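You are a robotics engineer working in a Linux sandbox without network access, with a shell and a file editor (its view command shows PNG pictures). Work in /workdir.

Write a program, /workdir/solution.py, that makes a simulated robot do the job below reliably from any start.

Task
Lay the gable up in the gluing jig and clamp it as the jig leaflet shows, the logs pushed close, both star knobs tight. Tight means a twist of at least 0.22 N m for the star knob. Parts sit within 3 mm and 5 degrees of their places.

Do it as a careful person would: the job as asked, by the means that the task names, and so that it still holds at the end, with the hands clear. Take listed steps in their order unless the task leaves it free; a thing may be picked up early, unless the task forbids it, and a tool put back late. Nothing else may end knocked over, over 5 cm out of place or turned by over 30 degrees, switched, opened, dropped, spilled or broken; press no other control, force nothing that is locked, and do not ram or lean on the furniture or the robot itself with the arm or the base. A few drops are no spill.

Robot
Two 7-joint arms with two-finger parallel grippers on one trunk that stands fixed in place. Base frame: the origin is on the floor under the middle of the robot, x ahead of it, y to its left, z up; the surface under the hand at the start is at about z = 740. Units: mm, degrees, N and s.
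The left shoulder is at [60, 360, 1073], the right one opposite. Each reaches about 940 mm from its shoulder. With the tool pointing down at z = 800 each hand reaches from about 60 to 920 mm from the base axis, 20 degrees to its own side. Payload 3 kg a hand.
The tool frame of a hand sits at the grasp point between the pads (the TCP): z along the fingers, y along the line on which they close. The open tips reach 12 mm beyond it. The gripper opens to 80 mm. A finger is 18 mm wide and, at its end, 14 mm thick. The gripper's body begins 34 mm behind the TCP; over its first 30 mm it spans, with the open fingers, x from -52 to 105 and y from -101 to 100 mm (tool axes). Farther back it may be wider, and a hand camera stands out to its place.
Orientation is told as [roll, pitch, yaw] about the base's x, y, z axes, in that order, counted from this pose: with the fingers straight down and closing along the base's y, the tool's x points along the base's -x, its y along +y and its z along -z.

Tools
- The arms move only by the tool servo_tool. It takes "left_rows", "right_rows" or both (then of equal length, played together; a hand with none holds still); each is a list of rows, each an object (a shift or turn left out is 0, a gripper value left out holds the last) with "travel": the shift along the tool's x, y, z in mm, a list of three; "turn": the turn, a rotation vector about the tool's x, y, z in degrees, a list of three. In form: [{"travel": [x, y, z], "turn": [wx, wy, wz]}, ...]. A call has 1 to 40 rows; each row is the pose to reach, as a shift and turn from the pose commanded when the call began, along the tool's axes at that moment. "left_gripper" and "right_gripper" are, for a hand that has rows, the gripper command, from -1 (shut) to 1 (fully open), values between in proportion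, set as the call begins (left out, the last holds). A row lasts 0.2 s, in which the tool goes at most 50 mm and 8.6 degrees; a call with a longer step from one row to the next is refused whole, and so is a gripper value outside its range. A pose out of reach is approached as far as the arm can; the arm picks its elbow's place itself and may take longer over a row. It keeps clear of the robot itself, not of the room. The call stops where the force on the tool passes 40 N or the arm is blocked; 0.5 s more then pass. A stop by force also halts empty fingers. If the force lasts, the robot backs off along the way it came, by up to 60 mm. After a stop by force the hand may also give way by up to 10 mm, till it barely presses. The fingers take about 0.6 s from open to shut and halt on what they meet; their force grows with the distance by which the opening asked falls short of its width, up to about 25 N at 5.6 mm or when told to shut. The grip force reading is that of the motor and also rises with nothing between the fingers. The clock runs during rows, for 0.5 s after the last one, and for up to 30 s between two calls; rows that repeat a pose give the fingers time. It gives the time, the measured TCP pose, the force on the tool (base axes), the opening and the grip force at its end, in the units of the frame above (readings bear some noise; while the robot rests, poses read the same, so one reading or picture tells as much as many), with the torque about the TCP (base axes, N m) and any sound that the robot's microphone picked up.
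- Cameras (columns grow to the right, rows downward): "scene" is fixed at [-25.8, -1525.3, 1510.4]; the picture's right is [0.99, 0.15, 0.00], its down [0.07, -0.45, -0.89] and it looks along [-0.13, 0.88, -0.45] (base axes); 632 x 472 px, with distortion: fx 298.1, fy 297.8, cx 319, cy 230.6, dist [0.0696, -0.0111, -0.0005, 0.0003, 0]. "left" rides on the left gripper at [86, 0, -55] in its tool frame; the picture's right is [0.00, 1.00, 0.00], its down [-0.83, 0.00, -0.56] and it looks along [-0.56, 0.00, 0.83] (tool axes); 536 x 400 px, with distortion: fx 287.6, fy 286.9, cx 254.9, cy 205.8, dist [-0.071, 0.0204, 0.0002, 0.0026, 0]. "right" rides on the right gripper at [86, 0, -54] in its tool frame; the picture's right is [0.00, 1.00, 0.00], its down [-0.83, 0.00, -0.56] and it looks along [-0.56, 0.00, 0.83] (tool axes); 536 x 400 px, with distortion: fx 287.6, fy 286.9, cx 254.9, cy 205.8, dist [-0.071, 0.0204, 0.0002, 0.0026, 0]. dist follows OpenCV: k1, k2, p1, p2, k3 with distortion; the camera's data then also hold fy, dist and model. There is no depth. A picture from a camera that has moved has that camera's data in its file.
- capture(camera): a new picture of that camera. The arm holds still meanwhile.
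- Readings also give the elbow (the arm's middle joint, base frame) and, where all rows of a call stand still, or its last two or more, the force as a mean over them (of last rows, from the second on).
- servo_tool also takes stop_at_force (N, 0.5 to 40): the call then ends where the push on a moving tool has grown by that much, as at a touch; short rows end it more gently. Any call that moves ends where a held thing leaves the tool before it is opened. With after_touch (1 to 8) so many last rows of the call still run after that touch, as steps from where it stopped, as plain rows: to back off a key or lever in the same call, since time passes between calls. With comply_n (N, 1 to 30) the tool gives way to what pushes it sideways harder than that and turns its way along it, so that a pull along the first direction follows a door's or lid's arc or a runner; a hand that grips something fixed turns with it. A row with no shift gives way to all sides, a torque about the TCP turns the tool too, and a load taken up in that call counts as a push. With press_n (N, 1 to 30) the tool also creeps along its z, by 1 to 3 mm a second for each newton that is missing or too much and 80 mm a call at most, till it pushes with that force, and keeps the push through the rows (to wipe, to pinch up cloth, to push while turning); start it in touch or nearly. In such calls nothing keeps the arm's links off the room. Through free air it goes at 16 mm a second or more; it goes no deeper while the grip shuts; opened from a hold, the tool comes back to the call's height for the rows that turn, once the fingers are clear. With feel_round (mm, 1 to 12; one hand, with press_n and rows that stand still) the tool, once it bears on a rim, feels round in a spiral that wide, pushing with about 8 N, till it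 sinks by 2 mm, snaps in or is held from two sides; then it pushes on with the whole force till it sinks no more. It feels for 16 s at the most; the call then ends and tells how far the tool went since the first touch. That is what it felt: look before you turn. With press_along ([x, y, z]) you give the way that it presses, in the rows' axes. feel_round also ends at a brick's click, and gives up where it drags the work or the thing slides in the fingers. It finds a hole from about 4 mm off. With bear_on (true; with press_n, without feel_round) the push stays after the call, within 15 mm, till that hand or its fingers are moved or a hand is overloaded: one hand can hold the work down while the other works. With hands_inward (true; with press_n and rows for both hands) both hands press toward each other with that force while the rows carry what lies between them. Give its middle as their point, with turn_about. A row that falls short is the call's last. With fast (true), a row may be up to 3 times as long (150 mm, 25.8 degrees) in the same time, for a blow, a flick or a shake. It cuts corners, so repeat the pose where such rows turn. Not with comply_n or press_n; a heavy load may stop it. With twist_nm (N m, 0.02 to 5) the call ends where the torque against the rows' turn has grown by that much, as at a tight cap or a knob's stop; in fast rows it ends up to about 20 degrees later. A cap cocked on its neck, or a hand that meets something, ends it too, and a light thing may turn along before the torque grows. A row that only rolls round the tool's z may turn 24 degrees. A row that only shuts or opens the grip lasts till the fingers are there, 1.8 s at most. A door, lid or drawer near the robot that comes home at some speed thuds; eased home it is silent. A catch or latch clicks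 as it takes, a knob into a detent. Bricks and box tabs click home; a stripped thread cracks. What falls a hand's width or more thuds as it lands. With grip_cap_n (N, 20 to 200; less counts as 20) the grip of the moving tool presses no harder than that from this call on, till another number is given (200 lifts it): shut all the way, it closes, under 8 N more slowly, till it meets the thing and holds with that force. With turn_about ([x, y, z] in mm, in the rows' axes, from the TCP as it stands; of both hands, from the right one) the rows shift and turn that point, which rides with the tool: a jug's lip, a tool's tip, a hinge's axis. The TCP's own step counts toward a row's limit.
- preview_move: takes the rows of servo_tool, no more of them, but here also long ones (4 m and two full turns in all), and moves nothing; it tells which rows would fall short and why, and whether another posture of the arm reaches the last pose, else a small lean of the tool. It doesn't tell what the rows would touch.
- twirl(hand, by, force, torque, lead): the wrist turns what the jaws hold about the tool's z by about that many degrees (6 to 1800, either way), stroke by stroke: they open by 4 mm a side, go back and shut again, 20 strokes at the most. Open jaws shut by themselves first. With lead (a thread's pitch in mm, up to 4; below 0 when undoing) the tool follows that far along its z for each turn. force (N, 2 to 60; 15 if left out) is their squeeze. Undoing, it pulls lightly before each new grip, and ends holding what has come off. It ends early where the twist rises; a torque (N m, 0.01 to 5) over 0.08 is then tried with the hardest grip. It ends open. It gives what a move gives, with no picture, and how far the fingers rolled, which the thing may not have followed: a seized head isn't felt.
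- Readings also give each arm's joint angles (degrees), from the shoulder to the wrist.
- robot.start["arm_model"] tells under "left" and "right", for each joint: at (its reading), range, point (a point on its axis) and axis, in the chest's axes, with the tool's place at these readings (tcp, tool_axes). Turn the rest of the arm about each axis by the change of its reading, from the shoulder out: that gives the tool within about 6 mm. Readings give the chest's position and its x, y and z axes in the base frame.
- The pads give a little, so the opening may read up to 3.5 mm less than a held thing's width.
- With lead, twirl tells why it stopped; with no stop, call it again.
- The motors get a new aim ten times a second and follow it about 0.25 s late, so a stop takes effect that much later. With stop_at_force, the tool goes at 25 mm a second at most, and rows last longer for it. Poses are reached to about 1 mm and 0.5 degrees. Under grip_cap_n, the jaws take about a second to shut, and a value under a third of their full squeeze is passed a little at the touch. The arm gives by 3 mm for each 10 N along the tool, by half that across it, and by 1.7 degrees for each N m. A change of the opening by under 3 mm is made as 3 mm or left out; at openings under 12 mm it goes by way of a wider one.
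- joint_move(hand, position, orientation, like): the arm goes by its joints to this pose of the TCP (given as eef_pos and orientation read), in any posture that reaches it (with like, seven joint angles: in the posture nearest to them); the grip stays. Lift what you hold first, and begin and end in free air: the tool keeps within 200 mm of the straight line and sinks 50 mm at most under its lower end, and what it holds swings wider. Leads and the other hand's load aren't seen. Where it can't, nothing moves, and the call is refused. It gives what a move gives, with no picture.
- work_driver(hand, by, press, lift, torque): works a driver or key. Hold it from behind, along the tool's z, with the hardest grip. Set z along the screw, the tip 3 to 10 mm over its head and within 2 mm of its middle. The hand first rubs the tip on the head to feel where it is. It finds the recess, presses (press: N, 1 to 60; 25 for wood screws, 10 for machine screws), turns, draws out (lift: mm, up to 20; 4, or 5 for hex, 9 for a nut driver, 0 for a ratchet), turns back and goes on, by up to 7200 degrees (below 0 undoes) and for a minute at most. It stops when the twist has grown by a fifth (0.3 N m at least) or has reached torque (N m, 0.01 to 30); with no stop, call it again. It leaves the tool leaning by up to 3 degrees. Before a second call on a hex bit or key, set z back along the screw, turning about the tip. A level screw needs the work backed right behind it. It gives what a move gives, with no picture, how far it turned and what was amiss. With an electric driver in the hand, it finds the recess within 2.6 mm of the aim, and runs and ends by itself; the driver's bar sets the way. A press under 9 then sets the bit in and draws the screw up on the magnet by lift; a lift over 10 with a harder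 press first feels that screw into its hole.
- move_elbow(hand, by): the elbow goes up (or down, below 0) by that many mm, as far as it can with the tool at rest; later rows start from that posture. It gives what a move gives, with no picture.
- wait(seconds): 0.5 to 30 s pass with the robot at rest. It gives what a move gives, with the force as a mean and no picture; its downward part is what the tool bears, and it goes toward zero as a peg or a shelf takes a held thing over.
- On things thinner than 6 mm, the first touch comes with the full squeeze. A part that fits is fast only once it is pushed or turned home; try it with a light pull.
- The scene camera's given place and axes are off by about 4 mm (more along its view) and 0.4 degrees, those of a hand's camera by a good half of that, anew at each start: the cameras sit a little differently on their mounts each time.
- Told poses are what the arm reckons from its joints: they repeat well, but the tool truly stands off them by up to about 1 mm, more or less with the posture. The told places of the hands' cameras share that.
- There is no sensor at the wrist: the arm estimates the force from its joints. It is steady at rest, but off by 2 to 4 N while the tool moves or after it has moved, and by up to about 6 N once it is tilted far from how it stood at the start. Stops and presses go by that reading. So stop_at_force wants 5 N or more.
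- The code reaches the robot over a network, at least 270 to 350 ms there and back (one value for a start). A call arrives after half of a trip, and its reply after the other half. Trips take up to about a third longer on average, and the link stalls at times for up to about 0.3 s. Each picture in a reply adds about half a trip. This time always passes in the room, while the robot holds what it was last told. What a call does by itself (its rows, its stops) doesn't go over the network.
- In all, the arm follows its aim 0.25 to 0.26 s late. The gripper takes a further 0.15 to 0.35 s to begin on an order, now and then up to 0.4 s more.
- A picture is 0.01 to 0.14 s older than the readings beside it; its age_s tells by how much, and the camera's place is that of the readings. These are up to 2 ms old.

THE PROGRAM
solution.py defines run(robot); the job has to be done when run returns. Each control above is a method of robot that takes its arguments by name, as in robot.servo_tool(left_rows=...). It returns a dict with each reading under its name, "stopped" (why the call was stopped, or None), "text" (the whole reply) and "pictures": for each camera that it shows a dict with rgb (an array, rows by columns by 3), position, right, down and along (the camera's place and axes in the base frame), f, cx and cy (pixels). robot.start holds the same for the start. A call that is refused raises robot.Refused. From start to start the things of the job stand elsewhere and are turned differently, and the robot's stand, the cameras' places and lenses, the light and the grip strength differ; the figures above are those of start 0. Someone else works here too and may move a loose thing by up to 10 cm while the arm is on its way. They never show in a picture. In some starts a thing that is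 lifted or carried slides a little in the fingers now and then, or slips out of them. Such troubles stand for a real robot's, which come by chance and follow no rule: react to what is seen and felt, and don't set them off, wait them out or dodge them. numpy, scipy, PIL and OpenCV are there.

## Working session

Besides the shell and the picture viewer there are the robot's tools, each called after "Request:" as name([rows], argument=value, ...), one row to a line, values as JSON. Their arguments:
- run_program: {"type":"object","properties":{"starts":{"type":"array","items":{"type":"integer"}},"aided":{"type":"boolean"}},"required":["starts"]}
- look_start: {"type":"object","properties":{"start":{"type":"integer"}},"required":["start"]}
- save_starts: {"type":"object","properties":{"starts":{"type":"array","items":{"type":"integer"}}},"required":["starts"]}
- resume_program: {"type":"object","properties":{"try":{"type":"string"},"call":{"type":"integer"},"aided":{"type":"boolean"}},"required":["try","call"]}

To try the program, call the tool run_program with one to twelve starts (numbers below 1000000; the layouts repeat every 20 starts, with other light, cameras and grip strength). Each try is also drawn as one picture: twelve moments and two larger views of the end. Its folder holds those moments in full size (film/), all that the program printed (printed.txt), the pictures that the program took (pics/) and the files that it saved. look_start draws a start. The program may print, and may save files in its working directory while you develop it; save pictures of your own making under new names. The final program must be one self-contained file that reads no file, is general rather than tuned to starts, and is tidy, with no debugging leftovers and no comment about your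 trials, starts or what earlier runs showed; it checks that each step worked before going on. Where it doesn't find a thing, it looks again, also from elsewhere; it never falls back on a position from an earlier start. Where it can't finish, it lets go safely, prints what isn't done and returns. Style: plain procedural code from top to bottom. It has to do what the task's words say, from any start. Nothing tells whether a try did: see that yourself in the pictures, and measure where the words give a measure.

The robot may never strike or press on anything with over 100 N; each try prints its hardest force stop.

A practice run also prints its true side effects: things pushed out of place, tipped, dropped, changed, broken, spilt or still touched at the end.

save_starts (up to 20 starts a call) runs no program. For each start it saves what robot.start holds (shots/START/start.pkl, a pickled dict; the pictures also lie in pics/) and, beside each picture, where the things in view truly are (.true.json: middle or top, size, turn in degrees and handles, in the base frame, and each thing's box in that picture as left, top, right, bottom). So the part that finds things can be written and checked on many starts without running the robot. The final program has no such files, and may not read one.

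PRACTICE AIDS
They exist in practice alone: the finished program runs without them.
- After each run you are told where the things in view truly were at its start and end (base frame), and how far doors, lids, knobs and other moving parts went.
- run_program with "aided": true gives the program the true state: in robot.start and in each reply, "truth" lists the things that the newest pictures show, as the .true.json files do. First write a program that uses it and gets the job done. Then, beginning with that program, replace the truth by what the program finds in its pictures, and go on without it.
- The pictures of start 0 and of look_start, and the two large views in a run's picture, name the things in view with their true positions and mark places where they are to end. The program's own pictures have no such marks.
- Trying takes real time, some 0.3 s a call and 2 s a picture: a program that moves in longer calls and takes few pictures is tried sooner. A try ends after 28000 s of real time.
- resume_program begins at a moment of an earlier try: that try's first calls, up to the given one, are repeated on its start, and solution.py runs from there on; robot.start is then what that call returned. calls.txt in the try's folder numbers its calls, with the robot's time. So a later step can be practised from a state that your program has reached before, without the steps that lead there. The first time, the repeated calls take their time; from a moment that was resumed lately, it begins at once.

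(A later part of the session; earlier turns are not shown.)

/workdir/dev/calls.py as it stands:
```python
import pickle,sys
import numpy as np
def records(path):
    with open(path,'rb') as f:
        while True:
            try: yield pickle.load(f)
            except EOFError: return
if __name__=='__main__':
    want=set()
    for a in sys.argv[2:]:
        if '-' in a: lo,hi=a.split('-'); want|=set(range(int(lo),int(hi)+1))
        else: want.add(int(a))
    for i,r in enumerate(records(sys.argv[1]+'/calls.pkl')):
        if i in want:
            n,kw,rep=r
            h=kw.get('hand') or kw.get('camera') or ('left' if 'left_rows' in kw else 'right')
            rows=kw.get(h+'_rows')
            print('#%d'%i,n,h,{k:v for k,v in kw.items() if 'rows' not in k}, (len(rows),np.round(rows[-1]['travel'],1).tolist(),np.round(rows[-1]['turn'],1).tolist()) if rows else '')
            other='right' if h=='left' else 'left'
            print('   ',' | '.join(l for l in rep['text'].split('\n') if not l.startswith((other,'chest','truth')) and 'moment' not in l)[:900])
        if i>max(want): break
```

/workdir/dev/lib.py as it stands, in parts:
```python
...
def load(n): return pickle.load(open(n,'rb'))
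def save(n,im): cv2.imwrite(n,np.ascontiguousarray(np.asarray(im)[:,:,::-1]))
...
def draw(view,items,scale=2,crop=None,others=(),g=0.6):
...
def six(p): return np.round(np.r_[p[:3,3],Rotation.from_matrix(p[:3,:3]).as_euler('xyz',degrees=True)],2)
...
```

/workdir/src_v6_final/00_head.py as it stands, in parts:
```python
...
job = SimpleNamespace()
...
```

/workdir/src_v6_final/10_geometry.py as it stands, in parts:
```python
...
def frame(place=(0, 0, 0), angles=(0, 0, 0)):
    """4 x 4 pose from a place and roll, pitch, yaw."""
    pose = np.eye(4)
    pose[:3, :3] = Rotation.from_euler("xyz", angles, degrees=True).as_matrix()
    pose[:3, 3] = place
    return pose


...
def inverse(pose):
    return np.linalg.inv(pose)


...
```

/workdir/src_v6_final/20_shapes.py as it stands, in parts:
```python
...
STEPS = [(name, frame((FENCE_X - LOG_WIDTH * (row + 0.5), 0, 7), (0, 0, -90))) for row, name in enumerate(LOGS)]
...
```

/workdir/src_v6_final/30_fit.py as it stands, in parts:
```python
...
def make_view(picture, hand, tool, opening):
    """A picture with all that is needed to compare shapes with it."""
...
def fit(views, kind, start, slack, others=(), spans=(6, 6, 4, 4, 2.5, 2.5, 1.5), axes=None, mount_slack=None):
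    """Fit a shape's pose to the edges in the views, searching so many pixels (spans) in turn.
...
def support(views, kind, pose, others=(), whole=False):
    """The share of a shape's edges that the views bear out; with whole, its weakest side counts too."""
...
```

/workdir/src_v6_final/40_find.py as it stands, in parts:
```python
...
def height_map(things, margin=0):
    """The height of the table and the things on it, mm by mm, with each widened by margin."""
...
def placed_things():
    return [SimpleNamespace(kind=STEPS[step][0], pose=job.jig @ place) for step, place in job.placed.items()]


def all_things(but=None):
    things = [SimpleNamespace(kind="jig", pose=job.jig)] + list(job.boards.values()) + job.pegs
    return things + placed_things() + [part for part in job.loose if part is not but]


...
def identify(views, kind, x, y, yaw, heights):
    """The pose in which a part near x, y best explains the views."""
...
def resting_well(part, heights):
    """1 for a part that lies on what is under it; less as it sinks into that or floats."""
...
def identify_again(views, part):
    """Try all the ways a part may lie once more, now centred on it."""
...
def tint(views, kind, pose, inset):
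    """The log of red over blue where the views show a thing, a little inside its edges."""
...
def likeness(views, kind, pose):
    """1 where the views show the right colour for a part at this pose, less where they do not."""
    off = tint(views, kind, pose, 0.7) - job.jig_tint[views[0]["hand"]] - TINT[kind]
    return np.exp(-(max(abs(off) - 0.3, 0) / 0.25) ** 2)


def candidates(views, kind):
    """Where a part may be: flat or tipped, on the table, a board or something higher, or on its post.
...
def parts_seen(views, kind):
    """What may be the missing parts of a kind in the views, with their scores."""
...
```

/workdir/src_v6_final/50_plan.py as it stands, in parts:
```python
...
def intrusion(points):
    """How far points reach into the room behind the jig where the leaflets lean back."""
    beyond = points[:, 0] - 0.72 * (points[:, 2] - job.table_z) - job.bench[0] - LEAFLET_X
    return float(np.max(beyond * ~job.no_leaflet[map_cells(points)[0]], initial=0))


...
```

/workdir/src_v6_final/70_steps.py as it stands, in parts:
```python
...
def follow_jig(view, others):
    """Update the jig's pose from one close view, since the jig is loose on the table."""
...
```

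View /workdir/dev/m303.png

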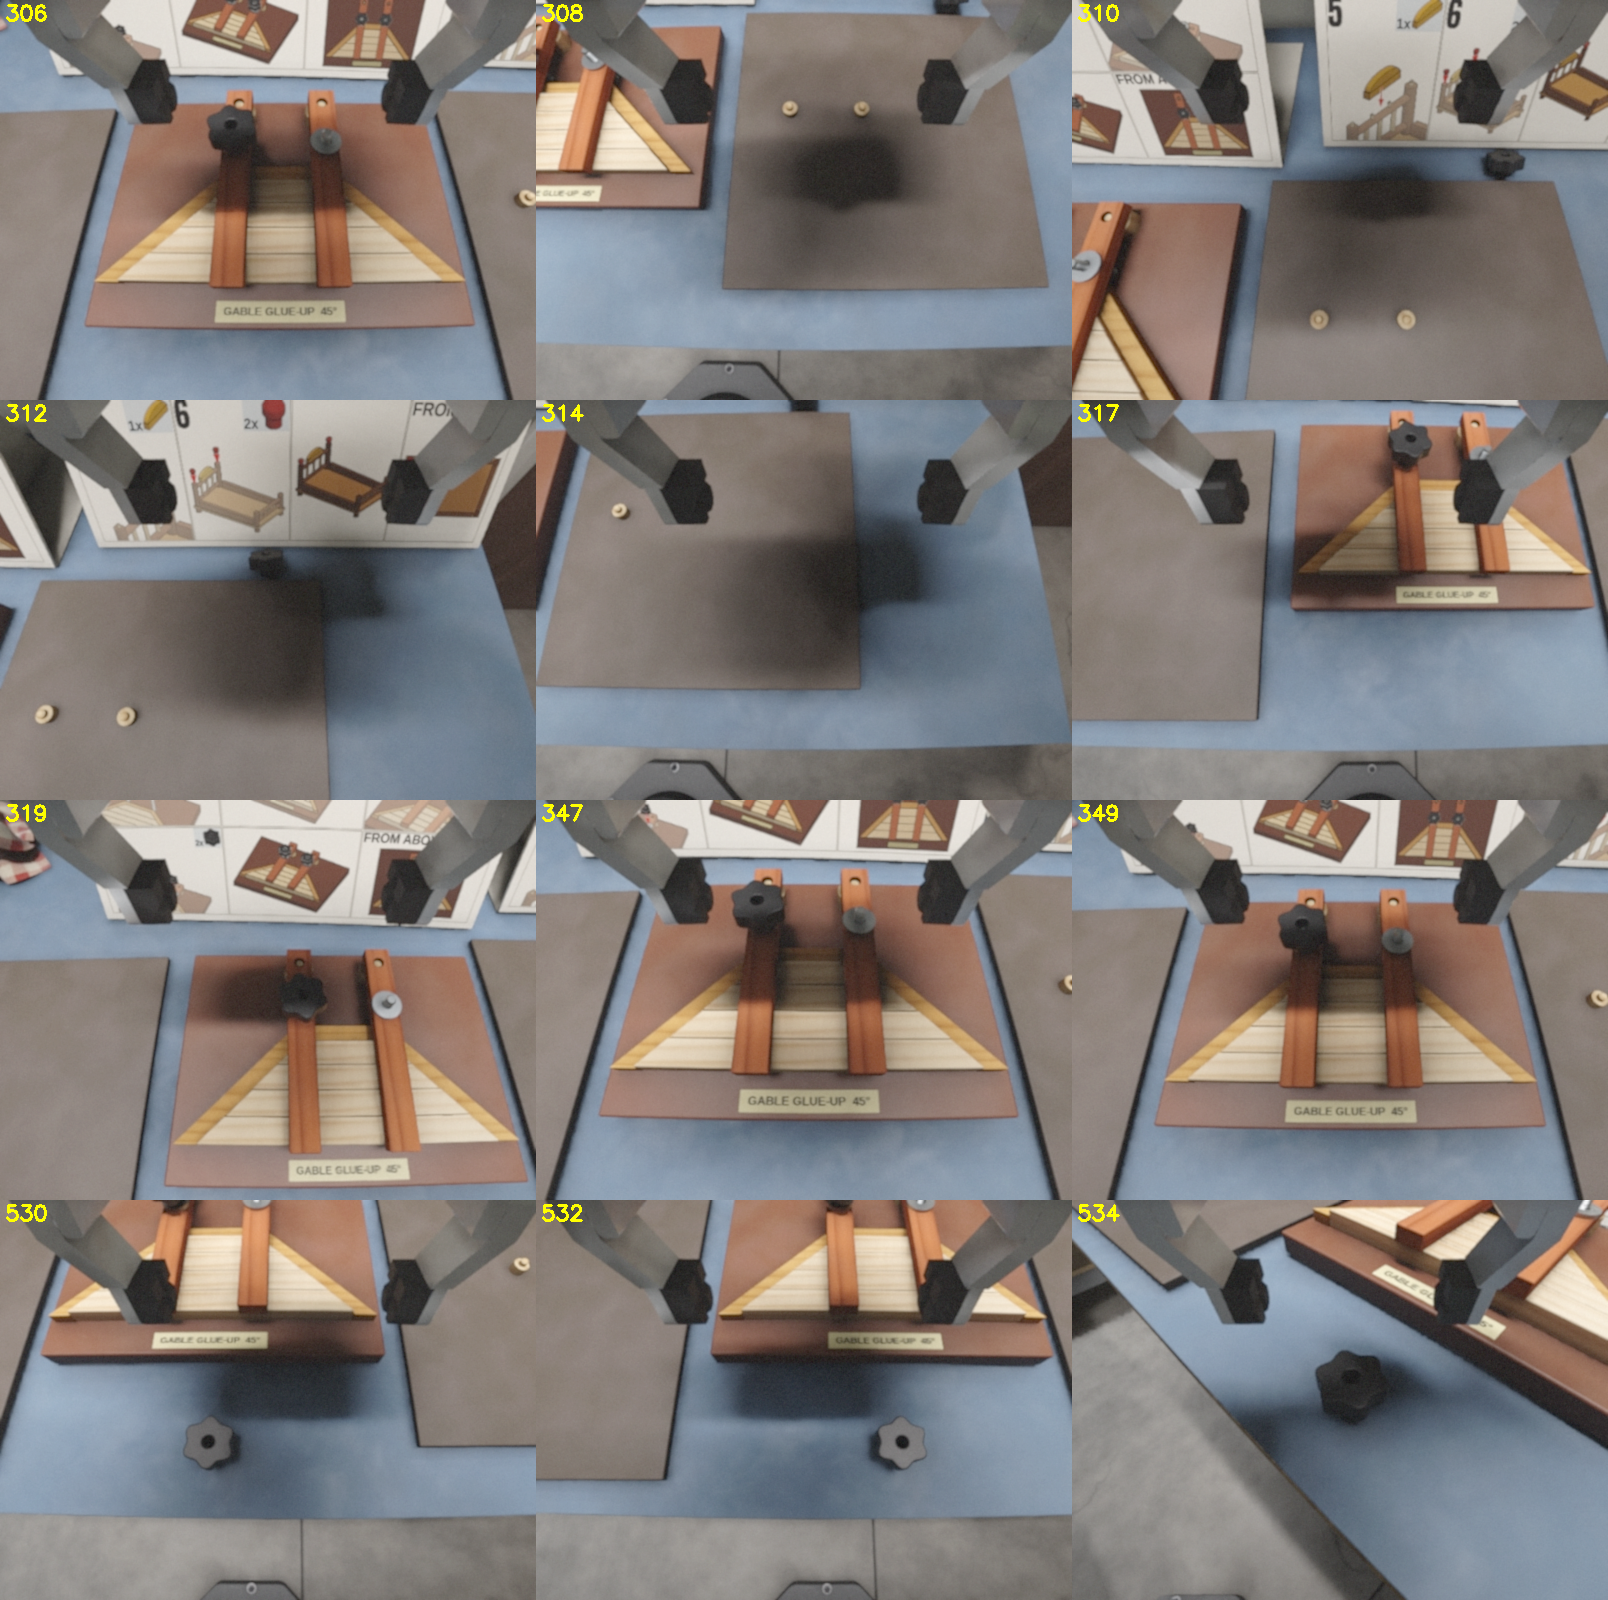

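```bash
cd /workdir && cat dev/t_why.py; echo ------; cat dev/lib.py | head -80; echo ------; cat dev/debug.py; echo -----; cat dev/reg.sh; cat runs/043_start303/pics/310_right.json; nproc
```

```text
exec(open('dev/lib.py').read())
# args: set:kind[:x,y,z,r,p,y relative to the jig]
rows=[]
for a in sys.argv[1:]:
    f,kind,*rest=a.split(':'); far="+" in kind; kind=[k for k in KINDS if kind.strip("+") in k][0]
    views,parts,kinds,off=prep(f); heights=height_map(all_things())
    fittings = [apply(job.jig, piece) for piece in SHAPES["jig"]["pieces"][1:] + [JIG_LABEL]]
    if rest:
        v=np.array(eval(rest[0]),float); pose=frame(v[:3]+np.r_[job.jig[:2,3],0],v[3:]); p=best_fit(views,kind,[pose],[1,1,1,1,1,1],whole=True); c=pose[:3,3]
    else:
        q=min([q for q in parts if q.kind==kind.strip("+")],key=lambda q:np.linalg.norm(q.centre[:2]-job.jig[:2,3])*(1-2*far)); c=q.centre
        p=identify(views,kind,*q.centre[:2],q.yaw,heights); print('  first',six(p.pose),round(p.score,2)); p=identify_again(views,p)
    C=list(candidates(views,kind))
    print(a,c,six(p.pose),'score %.2f raw %.2f rest %.2f like %.2f tint %.2f'%(p.score,support(views,kind,p.pose,whole=True),resting_well(p,heights),likeness(views,kind,p.pose),tint(views,kind,p.pose,.7)-job.jig_tint[views[0]['hand']]),
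          'cands',[(i,int(x-c[0]),int(y-c[1]),int(w)) for i,(x,y,w) in enumerate(C) if np.hypot(x-c[0],y-c[1])<30],len(C))
    big=not SHAPES[kind]['round']
    rows.append(np.hstack([cv2.resize(draw(v,[(kind,p.pose)],scale=2 if big else 4,crop=(450,300)),(450,300)) for v in views]))
save('/tmp/a.png',np.vstack(rows))
------
import glob,pickle,sys,os
import numpy as np, cv2
for _f in sorted(glob.glob('/workdir/src/[0-8]*.py')):
    exec(compile(open(_f).read(),_f,'exec'))
if 'job' not in globals(): job=SimpleNamespace()
job.mount={'left':np.eye(4),'right':np.eye(4)}; job.poor_searches=int(os.environ.get('POOR',0))
def load(n): return pickle.load(open(n,'rb'))
def save(n,im): cv2.imwrite(n,np.ascontiguousarray(np.asarray(im)[:,:,::-1]))
def gam(im,g=0.6): return (255*(np.clip(im,0,255)/255.)**g).astype(np.uint8)
def V(path,hand=None):
    p=load(path); hand=hand or ('right' if 'right' in os.path.basename(path) else 'left')
    v=make_view(p,hand,tool_frame(p['tool']),p['width']); v['truth']=p.get('truth'); v['name']=path; return v
def draw(view,items,scale=2,crop=None,others=(),g=0.6):
    im=cv2.resize(gam(view['image'],g),None,fx=scale,fy=scale,interpolation=cv2.INTER_CUBIC)
    for kind,pose in items:
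        idx=visible_edges(view,kind,pose,others)
        for u in project(view,apply(pose,SHAPES[kind]['points'][idx])):
            u=(u+.5)*scale-.5; cv2.circle(im,(int(round(u[0])),int(round(u[1]))),0 if scale<3 else 1,(0,255,0),-1)
    if crop:
        u=(project(view,items[0][1][:3,3])+.5)*scale-.5; im=cv2.getRectSubPix(im,crop,(float(round(u[0])),float(round(u[1]))))
    return im[::-1,::-1].copy()
def six(p): return np.round(np.r_[p[:3,3],Rotation.from_matrix(p[:3,:3]).as_euler('xyz',degrees=True)],2)
np.set_printoptions(suppress=True,linewidth=200)
sys.path.insert(0,'/workdir/dev')
from calls import records
def run_views(run,upto=10**9):
    """call number -> view, for the captures of a run (with the truth that came with them)."""
    out={}
    for i,r in enumerate(records(run+'/calls.pkl')):
        if i>upto: break
        if i==0: job.reply=r; continue
        n,kw,rep=r
        if n=='capture':
            h=kw['camera']; v=make_view(rep['pictures'][h],h,tool_frame(told_aim(h)),opening_of(h)); v['truth']=rep.get('truth'); v['name']=(run,i); out[i]=v
        elif 'left_eef_pos' in rep: job.reply=rep
    return out
def run_state(run):
    import re
    job.jig_level={}
    for l in open(run+'/trace.txt'):
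        m=re.search(r' cal (\w+) (\[.*?\]) (\[.*?\])',l)
        if m:
            j,mt=eval(m[2]),eval(m[3]); job.mount[m[1]]=frame(mt[:3],mt[3:]); job.jig=frame(j[:3],j[3:]); job.jig_level[m[1]]=j[2]
    job.table_z=np.mean(list(job.jig_level.values()))-21
    job.bench=np.r_[job.jig[:2,3]-[150,0],job.table_z]
    job.boards, job.pegs, job.loose, job.placed = {}, [], [], {}
    job.failed_grasps, job.doubted, job.drags, job.no_leaflet = [], [], 0, np.zeros(1520,bool)
def run_setup(run,upto=10**9):
    vs=run_views(run,upto); run_state(run); job.jig_tint={}
    for h in SIDE:
        n=[int(l.split('#')[1].split()[0]) for l in open(run+'/trace.txt') if ' cal '+h in l][0]
        cal=[v for i,v in sorted(vs.items()) if v['hand']==h and i<=n][-4:]
        job.jig_tint[h]=tint(cal,'jig',job.jig,[.9,.9,0])
    return vs
KINDS=LOGS[::-1]+CLAMP_PARTS
def load_set(f):
    d=load(f)
    for v in d['views']: v['image']=v['image'].astype(np.float32)
    job.mount=d['mount']; job.jig=d['jig']; job.table_z=d['table_z']; job.jig_tint=d['tint']
    job.bench=np.r_[job.jig[:2,3]-[150,0],job.table_z]
    job.boards,job.pegs,job.loose,job.placed,job.doubted,job.failed_grasps={},[],[],{},[],[]
    parts=[]; job.drags, job.no_leaflet = 0, np.zeros(1520,bool)
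    for t in d['truth']:
        k=[k for k in KINDS if all(w in t['name'] for w in k.split())]
        if not k or 'size' not in t: continue
        k=k[0]; c=np.array(t['centre'],float)
        st=[s for s,(n,p) in enumerate(STEPS) if n==k and np.linalg.norm((job.jig@p)[:3,3]-c)<4]
        if st: job.placed[st[0]]=STEPS[st[0]][1]; continue
        n=0
        for v in d['views']:
            if in_picture(v,project(v,c),15) and not any(hidden_by(pl,c[None],camera_of(v)[:3,3])[0] for pl in v['fingers']): n+=1
        parts.append(SimpleNamespace(kind=k,centre=c,yaw=t['yaw'],tilt=t['tilt'],nviews=n))
    return d['views'],parts
def prep(f):
    f=f if '/' in f else 'dev/set/%s.pkl'%f
    views,parts=load_set(f)
    side=1 if views[0]['hand']=='left' else -1
    off=np.mean([v['camera'][1,3] for v in views])-job.jig[1,3]
    far=abs(off)>150
    for s in (1,-1): job.boards[s]=SimpleNamespace(kind='board',pose=frame((job.jig[0,3]-20,job.jig[1,3]+305*s,job.table_z+9)))
------


# ======================= DEBUG =======================
import pickle, time, functools
_LOG = []
def _six(p): return np.round(np.r_[p[:3,3],Rotation.from_matrix(p[:3,:3]).as_euler('xyz',degrees=True)],1).tolist()
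def _say(*a):
    with open('trace.txt','a') as f: print('%4.0f #%d'%(job.reply['t'],len(_LOG)),*[np.round(x,1).tolist() if isinstance(x,np.ndarray) else (round(float(x),2) if isinstance(x,(float,np.floating)) else x) for x in a],file=f)
class _Rec:
    def __init__(s,r): s.r=r; s.start=r.start; s.Refused=r.Refused
    def __getattr__(s,n):
        def f(**kw):
            r=getattr(s.r,n)(**kw); _LOG.append(n)
            with open('calls.pkl','ab') as fh: pickle.dump((n,kw,dict(r)),fh)
            if r.get('stopped') or n=='twirl':
                h=kw.get('hand') or ('left' if 'left_rows' in kw else 'right')
                _say('   stop',n,r[h+'_eef_pos'],'F',r[h+'_contact_force'],'w',r[h+'_gripper_width'],(r.get('stopped') or '')[:110],[l for l in r['text'].split('\n') if l.startswith(('stops','fingers','sound','heard'))])
            elif 'out of reach' in r.get('text',''): _say('   SHORT',[l for l in r['text'].split('\n') if 'out of reach' in l])
            elif 'sound' in r.get('text',''): _say('   sound',[l for l in r['text'].split('\n') if 'sound' in l])
            if r.get('truth'): job.truth=r['truth']
            return r
        return f
def _tr(kind):
    return [(t['centre'],t['yaw'],t['tilt']) for t in getattr(job,'truth',[]) if all(w in t['name'] for w in kind.split()) and 'size' in t and 'leaflet' not in t['name']]
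def _wrap(name,after):
    g=globals()[name]
    def f(*a,**k):
        try: r=g(*a,**k)
        except Mishap as e:
            if not hasattr(e,'said'): e.said=1; _say('MISHAP in',name,e)
            raise
        after(r,*a); return r
    globals()[name]=f
_wrap('find_jig',lambda r,h:_say('jig',_six(job.jig)))
_wrap('calibrate',lambda r,h:_say('cal',h,_six(job.jig),_six(job.mount[h])))
_wrap('find_parts',lambda r,*a:_say('  loose',' | '.join('%s %s %.2f'%(p.kind.split()[0],np.round(_six(p.pose)).astype(int).tolist(),p.score) for p in job.loose).replace(', ',',')))
_wrap('look_closer',lambda r,h,p:_say('closer',p.kind,_six(p.pose),p.score,_tr(p.kind)))
_wrap('plan_grasp',lambda r,p,*a:_say('grasp',p.kind,r.hand,r.aim,'open',r.opening,'cost',r.cost,'shallow'*bool(r.shallow)) if len(a)>1 and r else None)
_wrap('take',lambda r,s:_say('TOOK',job.held.kind,_six(job.held.pose),'w',job.held.width))
_wrap('look_at_held',lambda r,h:_say('held',_six(job.held.pose),'world',_six(r['tool']@job.held.pose),_tr(job.held.kind)))
_wrap('follow_jig',lambda r,*a:_say('  jig',_six(job.jig),_tr('jig')))
_wrap('misplacement',lambda r,v,s:_say('CHECK',STEPS[s][0],*r))
_wrap('thread_on',lambda r,h,s,a:_say('thread',r,told_aim(h),a))
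_wrap('set_aside',lambda r,h:_say('ASIDE',[(p.kind,_six(p.pose),round(p.score,2)) for p in job.loose[-1:]]))
_wrap('plan_drag',lambda r,p:_say('DRAG',p.kind,*r))
_wrap('unwind',lambda r,h:_say('UNWOUND',job.reply[h+'_joint angles']))
_wrap('push_again',lambda r,h,s,v:_say('PUSHED AGAIN',s))
_wrap('tighten_again',lambda r,h,s:_say('TIGHTENED AGAIN',s))
for _n in ('put','check','recover','do_next_step'): _wrap(_n,lambda *a:None)
_bf=best_fit
def best_fit(views,kind,starts,*a,**k):
    r=_bf(views,kind,starts,*a,**k)
    if len(views)==1: _say('     fit',kind,len(starts),r.score,'moved',r.pose[:3,3]-starts[0][:3,3])
    return r
_run=run
def run(robot):
    with open('calls.pkl','wb') as fh: pickle.dump(dict(robot.start),fh)
    open('trace.txt','w').close()
    _run(_Rec(robot)); _say('END cpu',time.process_time())
-----
#!/bin/bash
# usage: reg.sh OUT patterns...
cd /workdir; export OMP_NUM_THREADS=1 OPENBLAS_NUM_THREADS=1
o=$1; shift
python dev/t_set.py 0 "$@" > /tmp/r0.txt 2>&1 & python dev/t_set.py 1 "$@" > /tmp/r1.txt 2>&1; wait
sort -V /tmp/r0.txt /tmp/r1.txt > $o
awk '{t+=$3; n+=$4} END {print NR" sets, found "n", "t" s"}' $o
for k in MISS FALSE BAD; do echo -n "$k $(grep -o $k $o | wc -l) "; done; echo
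{"position": [669.0, -272.0, 1000.1], "right": [-0.0023, 1.0, 0.0008], "down": [0.9129, 0.0017, 0.408], "along": [0.408, 0.0016, -0.9129], "f": 287.6, "cx": 254.9, "cy": 205.8, "fy": 286.9, "dist": [-0.071, 0.0204, 0.0002, 0.0026, 0], "model": "radial", "age_s": 0.092}2
```

```bash
cd /workdir && cat dev/t_set.py; echo -----; cat dev/mkset.py; echo ----; cat dev/mk_resume.py; echo; cat dev/x_resume.py; ls dev/set | wc -l; tail -5 dev/r_all.txt
```

```text
exec(open('dev/lib.py').read())
import time
pats=sys.argv[2:] or ['']
files=sorted({f for p in pats for f in glob.glob('dev/set/%s.pkl'%p) or glob.glob('dev/set/*%s*.pkl'%p)})
for f in files[int(sys.argv[1])::2]:
    views,parts,kinds,off=prep(f); t0=time.time()
    find_parts(views,kinds); line=[]
    used=set()
    for p in job.loose:
        c=[q for q in parts if q.kind==p.kind and np.linalg.norm(q.centre-p.pose[:3,3])<12]
        if not c: line.append('FALSE %s %s %.2f'%(p.kind,np.round(six(p.pose)-np.r_[job.jig[:2,3],0,0,0,0]).astype(int).tolist(),p.score)); continue
        q=c[0]; used.add(id(q)); e=np.linalg.norm(q.centre-p.pose[:3,3]); tl=min(q.tilt,180-q.tilt) if p.kind!='knob' else q.tilt
        dy=0 if SHAPES[p.kind]['round'] or tl>60 else abs(wrap(yaw_of(p.pose)-q.yaw))
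        bad=e>4 or abs(min(tilt_of(p.pose),180 if p.kind=='knob' else 180-tilt_of(p.pose))-tl)>8 or (dy>3 and q.tilt<90)
        if bad or p.score<FOUND[p.kind]+0.1: line.append('%s%s %.2f e%.1f T%d/%d Y%d n%d'%('BAD '*bool(bad),p.kind,p.score,e,tilt_of(p.pose),q.tilt,dy,q.nviews))
    for q in parts:
        if id(q) not in used and q.nviews>=2 and q.kind in kinds: line.append('MISS %s %s T%d n%d'%(q.kind,(q.centre-np.r_[job.jig[:2,3],0]).astype(int).tolist(),q.tilt,q.nviews))
    print(os.path.basename(f)[:-4].replace('_start',':'),'y%d'%off,'%ds'%(time.time()-t0),len(used),' | '.join(line).replace(', ',','),flush=True)
-----
exec(open('dev/lib.py').read())
import re
os.makedirs('dev/set',exist_ok=True)
for run in sys.argv[1:]:
    name=os.path.basename(run)
    if not os.path.exists(run+'/calls.pkl'): continue
    L=[int(re.search(r'#(\d+)',l)[1]) for l in open(run+'/trace.txt') if '  loose' in l]
    vs=run_setup(run,max(L)); ks=sorted(vs); seen=[]
    for n in L:
        idx=[k for k in ks if k<=n][-4:]
        if idx[-1]-idx[0]>8 or len({vs[k]['hand'] for k in idx})>1: continue
        views=[vs[k] for k in idx]
        T={}
        for v in views:
            for t in v['truth'] or []: T[(t['name'],tuple(t['centre']))]=t
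        odd=tuple(sorted({(t['name'],int(round(t['centre'][0]/8)),int(round(t['centre'][1]/8))) for t in T.values() if 'size' in t and any(k.split()[-1] in t['name'] for k in KINDS) and 'leaflet' not in t['name']}))
        key=(views[0]['hand'],tuple(np.round(views[0]['camera'][:2,3]/10)),odd)
        if not odd: key=key[:2]
        if seen.count(key)>=1 or not T: continue
        seen.append(key)
        jg=[t for t in T.values() if 'gluing' in t['name']]
        J=frame((*jg[0]['centre'][:2],job.table_z+21),(0,0,jg[0]['yaw']+90)) if jg else job.jig
        for v in views: v['image']=v['image'].astype(np.float16)
        pickle.dump(dict(views=views,truth=list(T.values()),mount=dict(job.mount),jig=J,table_z=job.table_z,tint=job.jig_tint),open(f'dev/set/{name}_{n}.pkl','wb'))
    print(name,len(seen),flush=True)
----
# usage: mk_resume.py RUN:CALL ...  -> dev/x_resume.py, a tail that restores the program's state at those moments
exec(open('dev/lib.py').read())
import re
S={}
for a in sys.argv[1:]:
    name,call=a.split(':'); call=int(call); run='runs/'+name
    vs=run_setup(run,max(call,22)); done=0; last=''
    done=done_at(run,call)
    for i,r in enumerate(records(run+'/calls.pkl')):
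        if i==call: rep=r[2]; break
    hand='left' if np.linalg.norm(np.array(rep['left_eef_pos'])-[380,760,1100])>20 else 'right'
    S[round(rep['left_eef_pos'][0]+rep['right_eef_pos'][0]+rep['left_eef_pos'][1]+rep['right_eef_pos'][1],1)]=dict(mount={h:m.tolist() for h,m in job.mount.items()},jig=job.jig.tolist(),level=job.jig_level,tint={h:float(t) for h,t in job.jig_tint.items()},done=done,hand=hand)
    print(a,done,hand,rep['t'])
open('dev/x_resume.py','w').write('_S='+repr(S)+'''
_start_job=start_job
def start_job(robot):
    _start_job(robot); r=robot.start
    key=r['left_eef_pos'][0]+r['right_eef_pos'][0]+r['left_eef_pos'][1]+r['right_eef_pos'][1]
    s=_S[min(_S,key=lambda k:abs(k-key))]
    job.mount={h:np.array(m) for h,m in s['mount'].items()}; job.jig=np.array(s['jig']); job.jig_level=s['level']; job.jig_tint=s['tint']
    job.table_z=np.mean(list(job.jig_level.values()))-21; job.bench=np.r_[job.jig[:2,3]-[150,0],job.table_z]
    job.placed={k:STEPS[k][1] for k in range(s['done'])}; job.hand=s['hand']
    job.boards={k:SimpleNamespace(kind='board',pose=frame((job.jig[0,3]-20,job.jig[1,3]+305*k,job.table_z+9))) for k in (1,-1)[:1+(s['done']>3)]}
    job.until=s['done']+1+(s['done'] in (4,6,8,10))
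class _Enough(BaseException): pass
_next=do_next_step
def do_next_step(after_mishap):
    if len(job.placed)>=job.until: raise _Enough
    _next(after_mishap)
_run2=run
def run(robot):
    try: _run2(robot)
    except _Enough: print('ENOUGH',len(job.placed))
_srch=search
def search(kind):
    r=_srch(kind); _say('SEARCHED',kind,[(_six(p.pose),round(float(p.score),2)) for p in r],_tr(kind)); return r
''')

_S={360.3: {'mount': {'left': [[0.9999923845803572, -0.0017453283658983088, 0.0034906460986589448, -1.4], [0.0017453177327606355, 0.9999984769132877, 6.092332930453056e-06, 1.8], [-0.003490651415223732, 0.0, 0.9999939076577904, 2.5], [0.0, 0.0, 0.0, 1.0]], 'right': [[0.9999969538288952, 0.0017422795411466397, 0.0017483692204342813, 0.2], [-0.0017453257076118663, 0.999996959145464, 0.0017422795411466394, 1.1], [-0.0017453283658983088, -0.001745325707611866, 0.9999969538288952, -4.0], [0.0, 0.0, 0.0, 1.0]]}, 'jig': [[1.0, 0.0, 0.0, 619.8], [0.0, 1.0, 0.0, 119.2], [0.0, 0.0, 1.0, 761.2], [0.0, 0.0, 0.0, 1.0]], 'level': {'right': 760.7, 'left': 761.2}, 'tint': {'left': 0.6231160503941107, 'right': 0.7305573000628685}, 'done': 2, 'hand': 'left'}, 1613.3: {'mount': {'left': [[0.9999923845803572, 0.0034967224447946523, 0.0017331224523851397, -1.0], [-0.0034906460986589448, 0.9999877940864869, -0.003496722444794652, 0.4], [-0.0017453283658983088, 0.0034906460986589443, 0.9999923845803572, 1.3], [0.0, 0.0, 0.0, 1.0]], 'right': [[0.9999984769132877, 0.0017453283658983088, 0.0, 2.0], [-0.0017453283658983088, 0.9999984769132877, -0.0, 0.9], [-0.0, 0.0, 1.0, -4.8], [0.0, 0.0, 0.0, 1.0]]}, 'jig': [[0.9999984769132877, 0.0, 0.0017453283658983088, 469.8], [0.0, 1.0, 0.0, -80.1], [-0.0017453283658983088, 0.0, 0.9999984769132877, 761.9], [0.0, 0.0, 0.0, 1.0]], 'level': {'right': 761.1, 'left':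 761.9}, 'tint': {'left': 0.8097953129530571, 'right': 0.7770524250178981}, 'done': 2, 'hand': 'right'}, 1817.9: {'mount': {'left': [[0.9999756307053949, 0.006981249664896758, 1.2184591627751978e-05, 0.2], [-0.0069812602979615525, 0.9999741076557991, 0.0017452858334771775, 0.7], [0.0, -0.001745328365898309, 0.9999984769132877, 1.8], [0.0, 0.0, 0.0, 1.0]], 'right': [[0.9999939076577904, -6.092332930453056e-06, 0.0034906460986589448, 1.1], [0.0, 0.9999984769132877, 0.0017453283658983088, 0.6], [-0.003490651415223732, -0.0017453177327606355, 0.9999923845803572, 2.0], [0.0, 0.0, 0.0, 1.0]]}, 'jig': [[1.0, -0.0, 0.0, 620.4], [0.0, 0.9999984769132877, 0.0017453283658983088, 20.0], [-0.0, -0.0017453283658983088, 0.9999984769132877, 762.2], [0.0, 0.0, 0.0, 1.0]], 'level': {'right': 760.9, 'left': 762.2}, 'tint': {'left': 0.7733587191273306, 'right': 0.7466079618816726}, 'done': 5, 'hand': 'right'}}
_start_job=start_job
def start_job(robot):
    _start_job(robot); r=robot.start
    key=r['left_eef_pos'][0]+r['right_eef_pos'][0]+r['left_eef_pos'][1]+r['right_eef_pos'][1]
    s=_S[min(_S,key=lambda k:abs(k-key))]
    job.mount={h:np.array(m) for h,m in s['mount'].items()}; job.jig=np.array(s['jig']); job.jig_level=s['level']; job.jig_tint=s['tint']
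    job.table_z=np.mean(list(job.jig_level.values()))-21; job.bench=np.r_[job.jig[:2,3]-[150,0],job.table_z]
    job.placed={k:STEPS[k][1] for k in range(s['done'])}; job.hand=s['hand']
    job.boards={k:SimpleNamespace(kind='board',pose=frame((job.jig[0,3]-20,job.jig[1,3]+305*k,job.table_z+9))) for k in (1,-1)[:1+(s['done']>3)]}
    job.until=s['done']+1+(s['done'] in (4,6,8,10))
class _Enough(BaseException): pass
_next=do_next_step
def do_next_step(after_mishap):
    if len(job.placed)>=job.until: raise _Enough
    _next(after_mishap)
_run2=run
def run(robot):
    try: _run2(robot)
    except _Enough: print('ENOUGH',len(job.placed))
_srch=search
def search(kind):
    r=_srch(kind); _say('SEARCHED',kind,[(_six(p.pose),round(float(p.score),2)) for p in r],_tr(kind)); return r
423
015:156_145 y-323 7s 8 
015:157_28 y324 4s 4 
015:157_113 y-324 7s 8 
015:158_28 y325 3s 4 
015:158_177 y-324 6s 8 
```

```bash
cd /workdir && cat > dev/pv.py <<'E'
# views from the pictures of a final-build run
exec(open('dev/lib.py').read())
import json
from PIL import Image
def PV(run,n,opening=80):
    f=glob.glob(f'runs/{run}/pics/{n:03d}_*.png')[0]; hand=os.path.basename(f)[4:-4]
    p=json.load(open(f[:-4]+'.json')); p['rgb']=np.array(Image.open(f).convert('RGB'))
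    cam=np.eye(4); cam[:3,:3]=np.array([p[k] for k in ('right','down','along')]).T; cam[:3,3]=p['position']
    c=np.eye(4); c[:3,:3]=np.array([[0,1,0],[-.829,0,-.559],[-.559,0,.829]]).T; c[:3,3]=[86,0,-55]
    return make_view(p,hand,cam@inverse(c),opening)
def pv_setup(run,jig,cal,done):
    job.jig=frame((*jig,761)); job.jig_level={}; job.jig_tint={}; job.table_z=740
    for hand,ns in cal.items():
        views=[PV(run,n) for n in ns]; trials=[]
        for shift in ((0,0,0),(4,0,0),(-4,0,0)):
            job.mount[hand]=np.eye(4)
            pose=fit(views,'jig',frame(shift)@job.jig,[3,3,1,.1,.1,2],spans=(12,12,8,8,6,6,4,4,2.5,2.5,1.5,1.5),mount_slack=[2,2,5,.4,.4,.4])
            trials.append((support(views,'jig',pose),pose,job.mount[hand]))
        s,pose,job.mount[hand]=max(trials,key=lambda t:t[0]); job.jig=pose; job.jig_level[hand]=pose[2,3]; job.jig_tint[hand]=tint(views,'jig',pose,[.9,.9,0])
        print(hand,s,six(pose))
    job.table_z=np.mean(list(job.jig_level.values()))-21; job.bench=np.r_[job.jig[:2,3]-[150,0],job.table_z]
    job.boards={k:SimpleNamespace(kind='board',pose=frame((job.jig[0,3]-20,job.jig[1,3]+305*k,job.table_z+9))) for k in (1,-1)}
    job.pegs,job.loose,job.doubted,job.failed_grasps,job.drags,job.no_leaflet=[],[],[],[],0,np.zeros(1520,bool)
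    job.placed={k:STEPS[k][1] for k in range(done)}
E
cat > /tmp/t303.py <<'E'
exec(open('dev/pv.py').read())
R='043_start303'
pv_setup(R,(670,-30),{'right':[6,9,11,14,16]},11)
follow_jig(PV(R,306),placed_things()); print(six(job.jig))
rows=[]
for ns in ([172,174,176,179],[308,310,312,314],[351,353,356,358],[394,396,398,400],[438,440,442,445],[482,484,486,489]):
    views=[PV(R,n) for n in ns]; heights=height_map(all_things())
    C=list(candidates(views,'knob'))
    near=[(i,int(x),int(y),int(w)) for i,(x,y,w) in enumerate(C) if np.hypot(x-816,y+426)<30]
    p=identify(views,'knob',816,-426,0,heights); p=identify_again(views,p)
    print(ns,len(C),near,six(p.pose),'score %.2f raw %.2f rest %.2f like %.2f intr %.1f'%(p.score,support(views,'knob',p.pose,whole=True),resting_well(p,heights),likeness(views,'knob',p.pose),intrusion(p.pose[None,:3,3])))
    print('   seen',[(six(q.pose).tolist(),round(q.score,2)) for q in parts_seen(views,'knob')])
    rows.append(np.hstack([cv2.resize(draw(v,[('knob',p.pose)],scale=4,crop=(400,260)),(400,260)) for v in views]))
save('/tmp/a.png',np.vstack(rows))
E
python /tmp/t303.py
```

```text
right 0.5725644603523685 [670.05 -30.21 761.76   0.    -0.02   0.09]
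[670.72 -30.41 761.75   0.    -0.02   0.17]
[172, 174, 176, 179] 31 [(1, 812, -424, 0), (16, 806, -422, 76)] [ 816.45 -426.86  755.7    -3.69   34.67    1.24] score 0.30 raw 0.33 rest 1.00 like 1.00 intr 0.0
   seen [([762.59, -309.16, 760.55, -0.04, 0.0, 12.25], np.float64(0.5))]
[308, 310, 312, 314] 25 [(0, 812, -424, 0), (14, 804, -428, 114)] [ 816.8  -426.84  754.91   -3.62   35.09    0.82] score 0.29 raw 0.32 rest 1.00 like 1.00 intr 0.0
   seen [([816.69, -426.86, 754.9, -3.49, 35.69, 1.03], np.float64(0.29)), ([624.49, -100.04, 788.83, 6.84, 49.81, 98.4], np.float64(0.31))]
[351, 353, 356, 358] 19 [(0, 810, -426, 0), (13, 808, -432, 152)] [ 815.92 -426.86  753.99   -9.48   40.69   -5.44] score 0.32 raw 0.36 rest 1.00 like 1.00 intr 0.0
   seen [([815.55, -426.52, 754.55, -9.15, 40.1, -6.51], np.float64(0.31)), ([703.75, -67.35, 801.26, 0.01, -0.0, 1.17], np.float64(0.3))]
[394, 396, 398, 400] 26 [(0, 814, -424, 0), (16, 812, -432, 152)] [ 816.99 -426.92  754.83   -5.93   34.25   -0.52] score 0.35 raw 0.38 rest 1.00 like 1.00 intr 0.0
   seen [([765.93, -662.27, 753.15, -0.91, 45.84, -91.95], np.float64(0.34)), ([610.37, -36.16, 790.55, 29.52, 33.16, 136.39], np.float64(0.3)), ([816.96, -427.04, 754.85, 27.96, 22.09, 65.84], np.float64(0.35)), ([623.38, -97.51, 787.47, 2.92, 52.73, 93.28], np.float64(0.31))]
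[438, 440, 442, 445] 27 [(0, 814, -424, 0), (17, 812, -432, 152)] [ 816.88 -426.98  755.07   -6.15   34.21   -0.63] score 0.34 raw 0.37 rest 1.00 like 1.00 intr 0.0
   seen [([816.9, -426.93, 755.06, -5.66, 33.99, -0.27], np.float64(0.34)), ([578.8, -188.13, 764.48, 35.98, 32.67, 143.75], np.float64(0.42)), ([722.12, -9.21, 822.06, -0.01, -0.0, 7.8], np.float64(0.29))]
[482, 484, 486, 489] 22 [(0, 812, -426, 0)] [ 815.92 -426.77  754.32   -3.54   40.09    1.71] score 0.33 raw 0.36 rest 1.00 like 1.00 intr 0.0
   seen [([815.89, -426.76, 754.34, -3.06, 40.24, 2.37], np.float64(0.32))]
```

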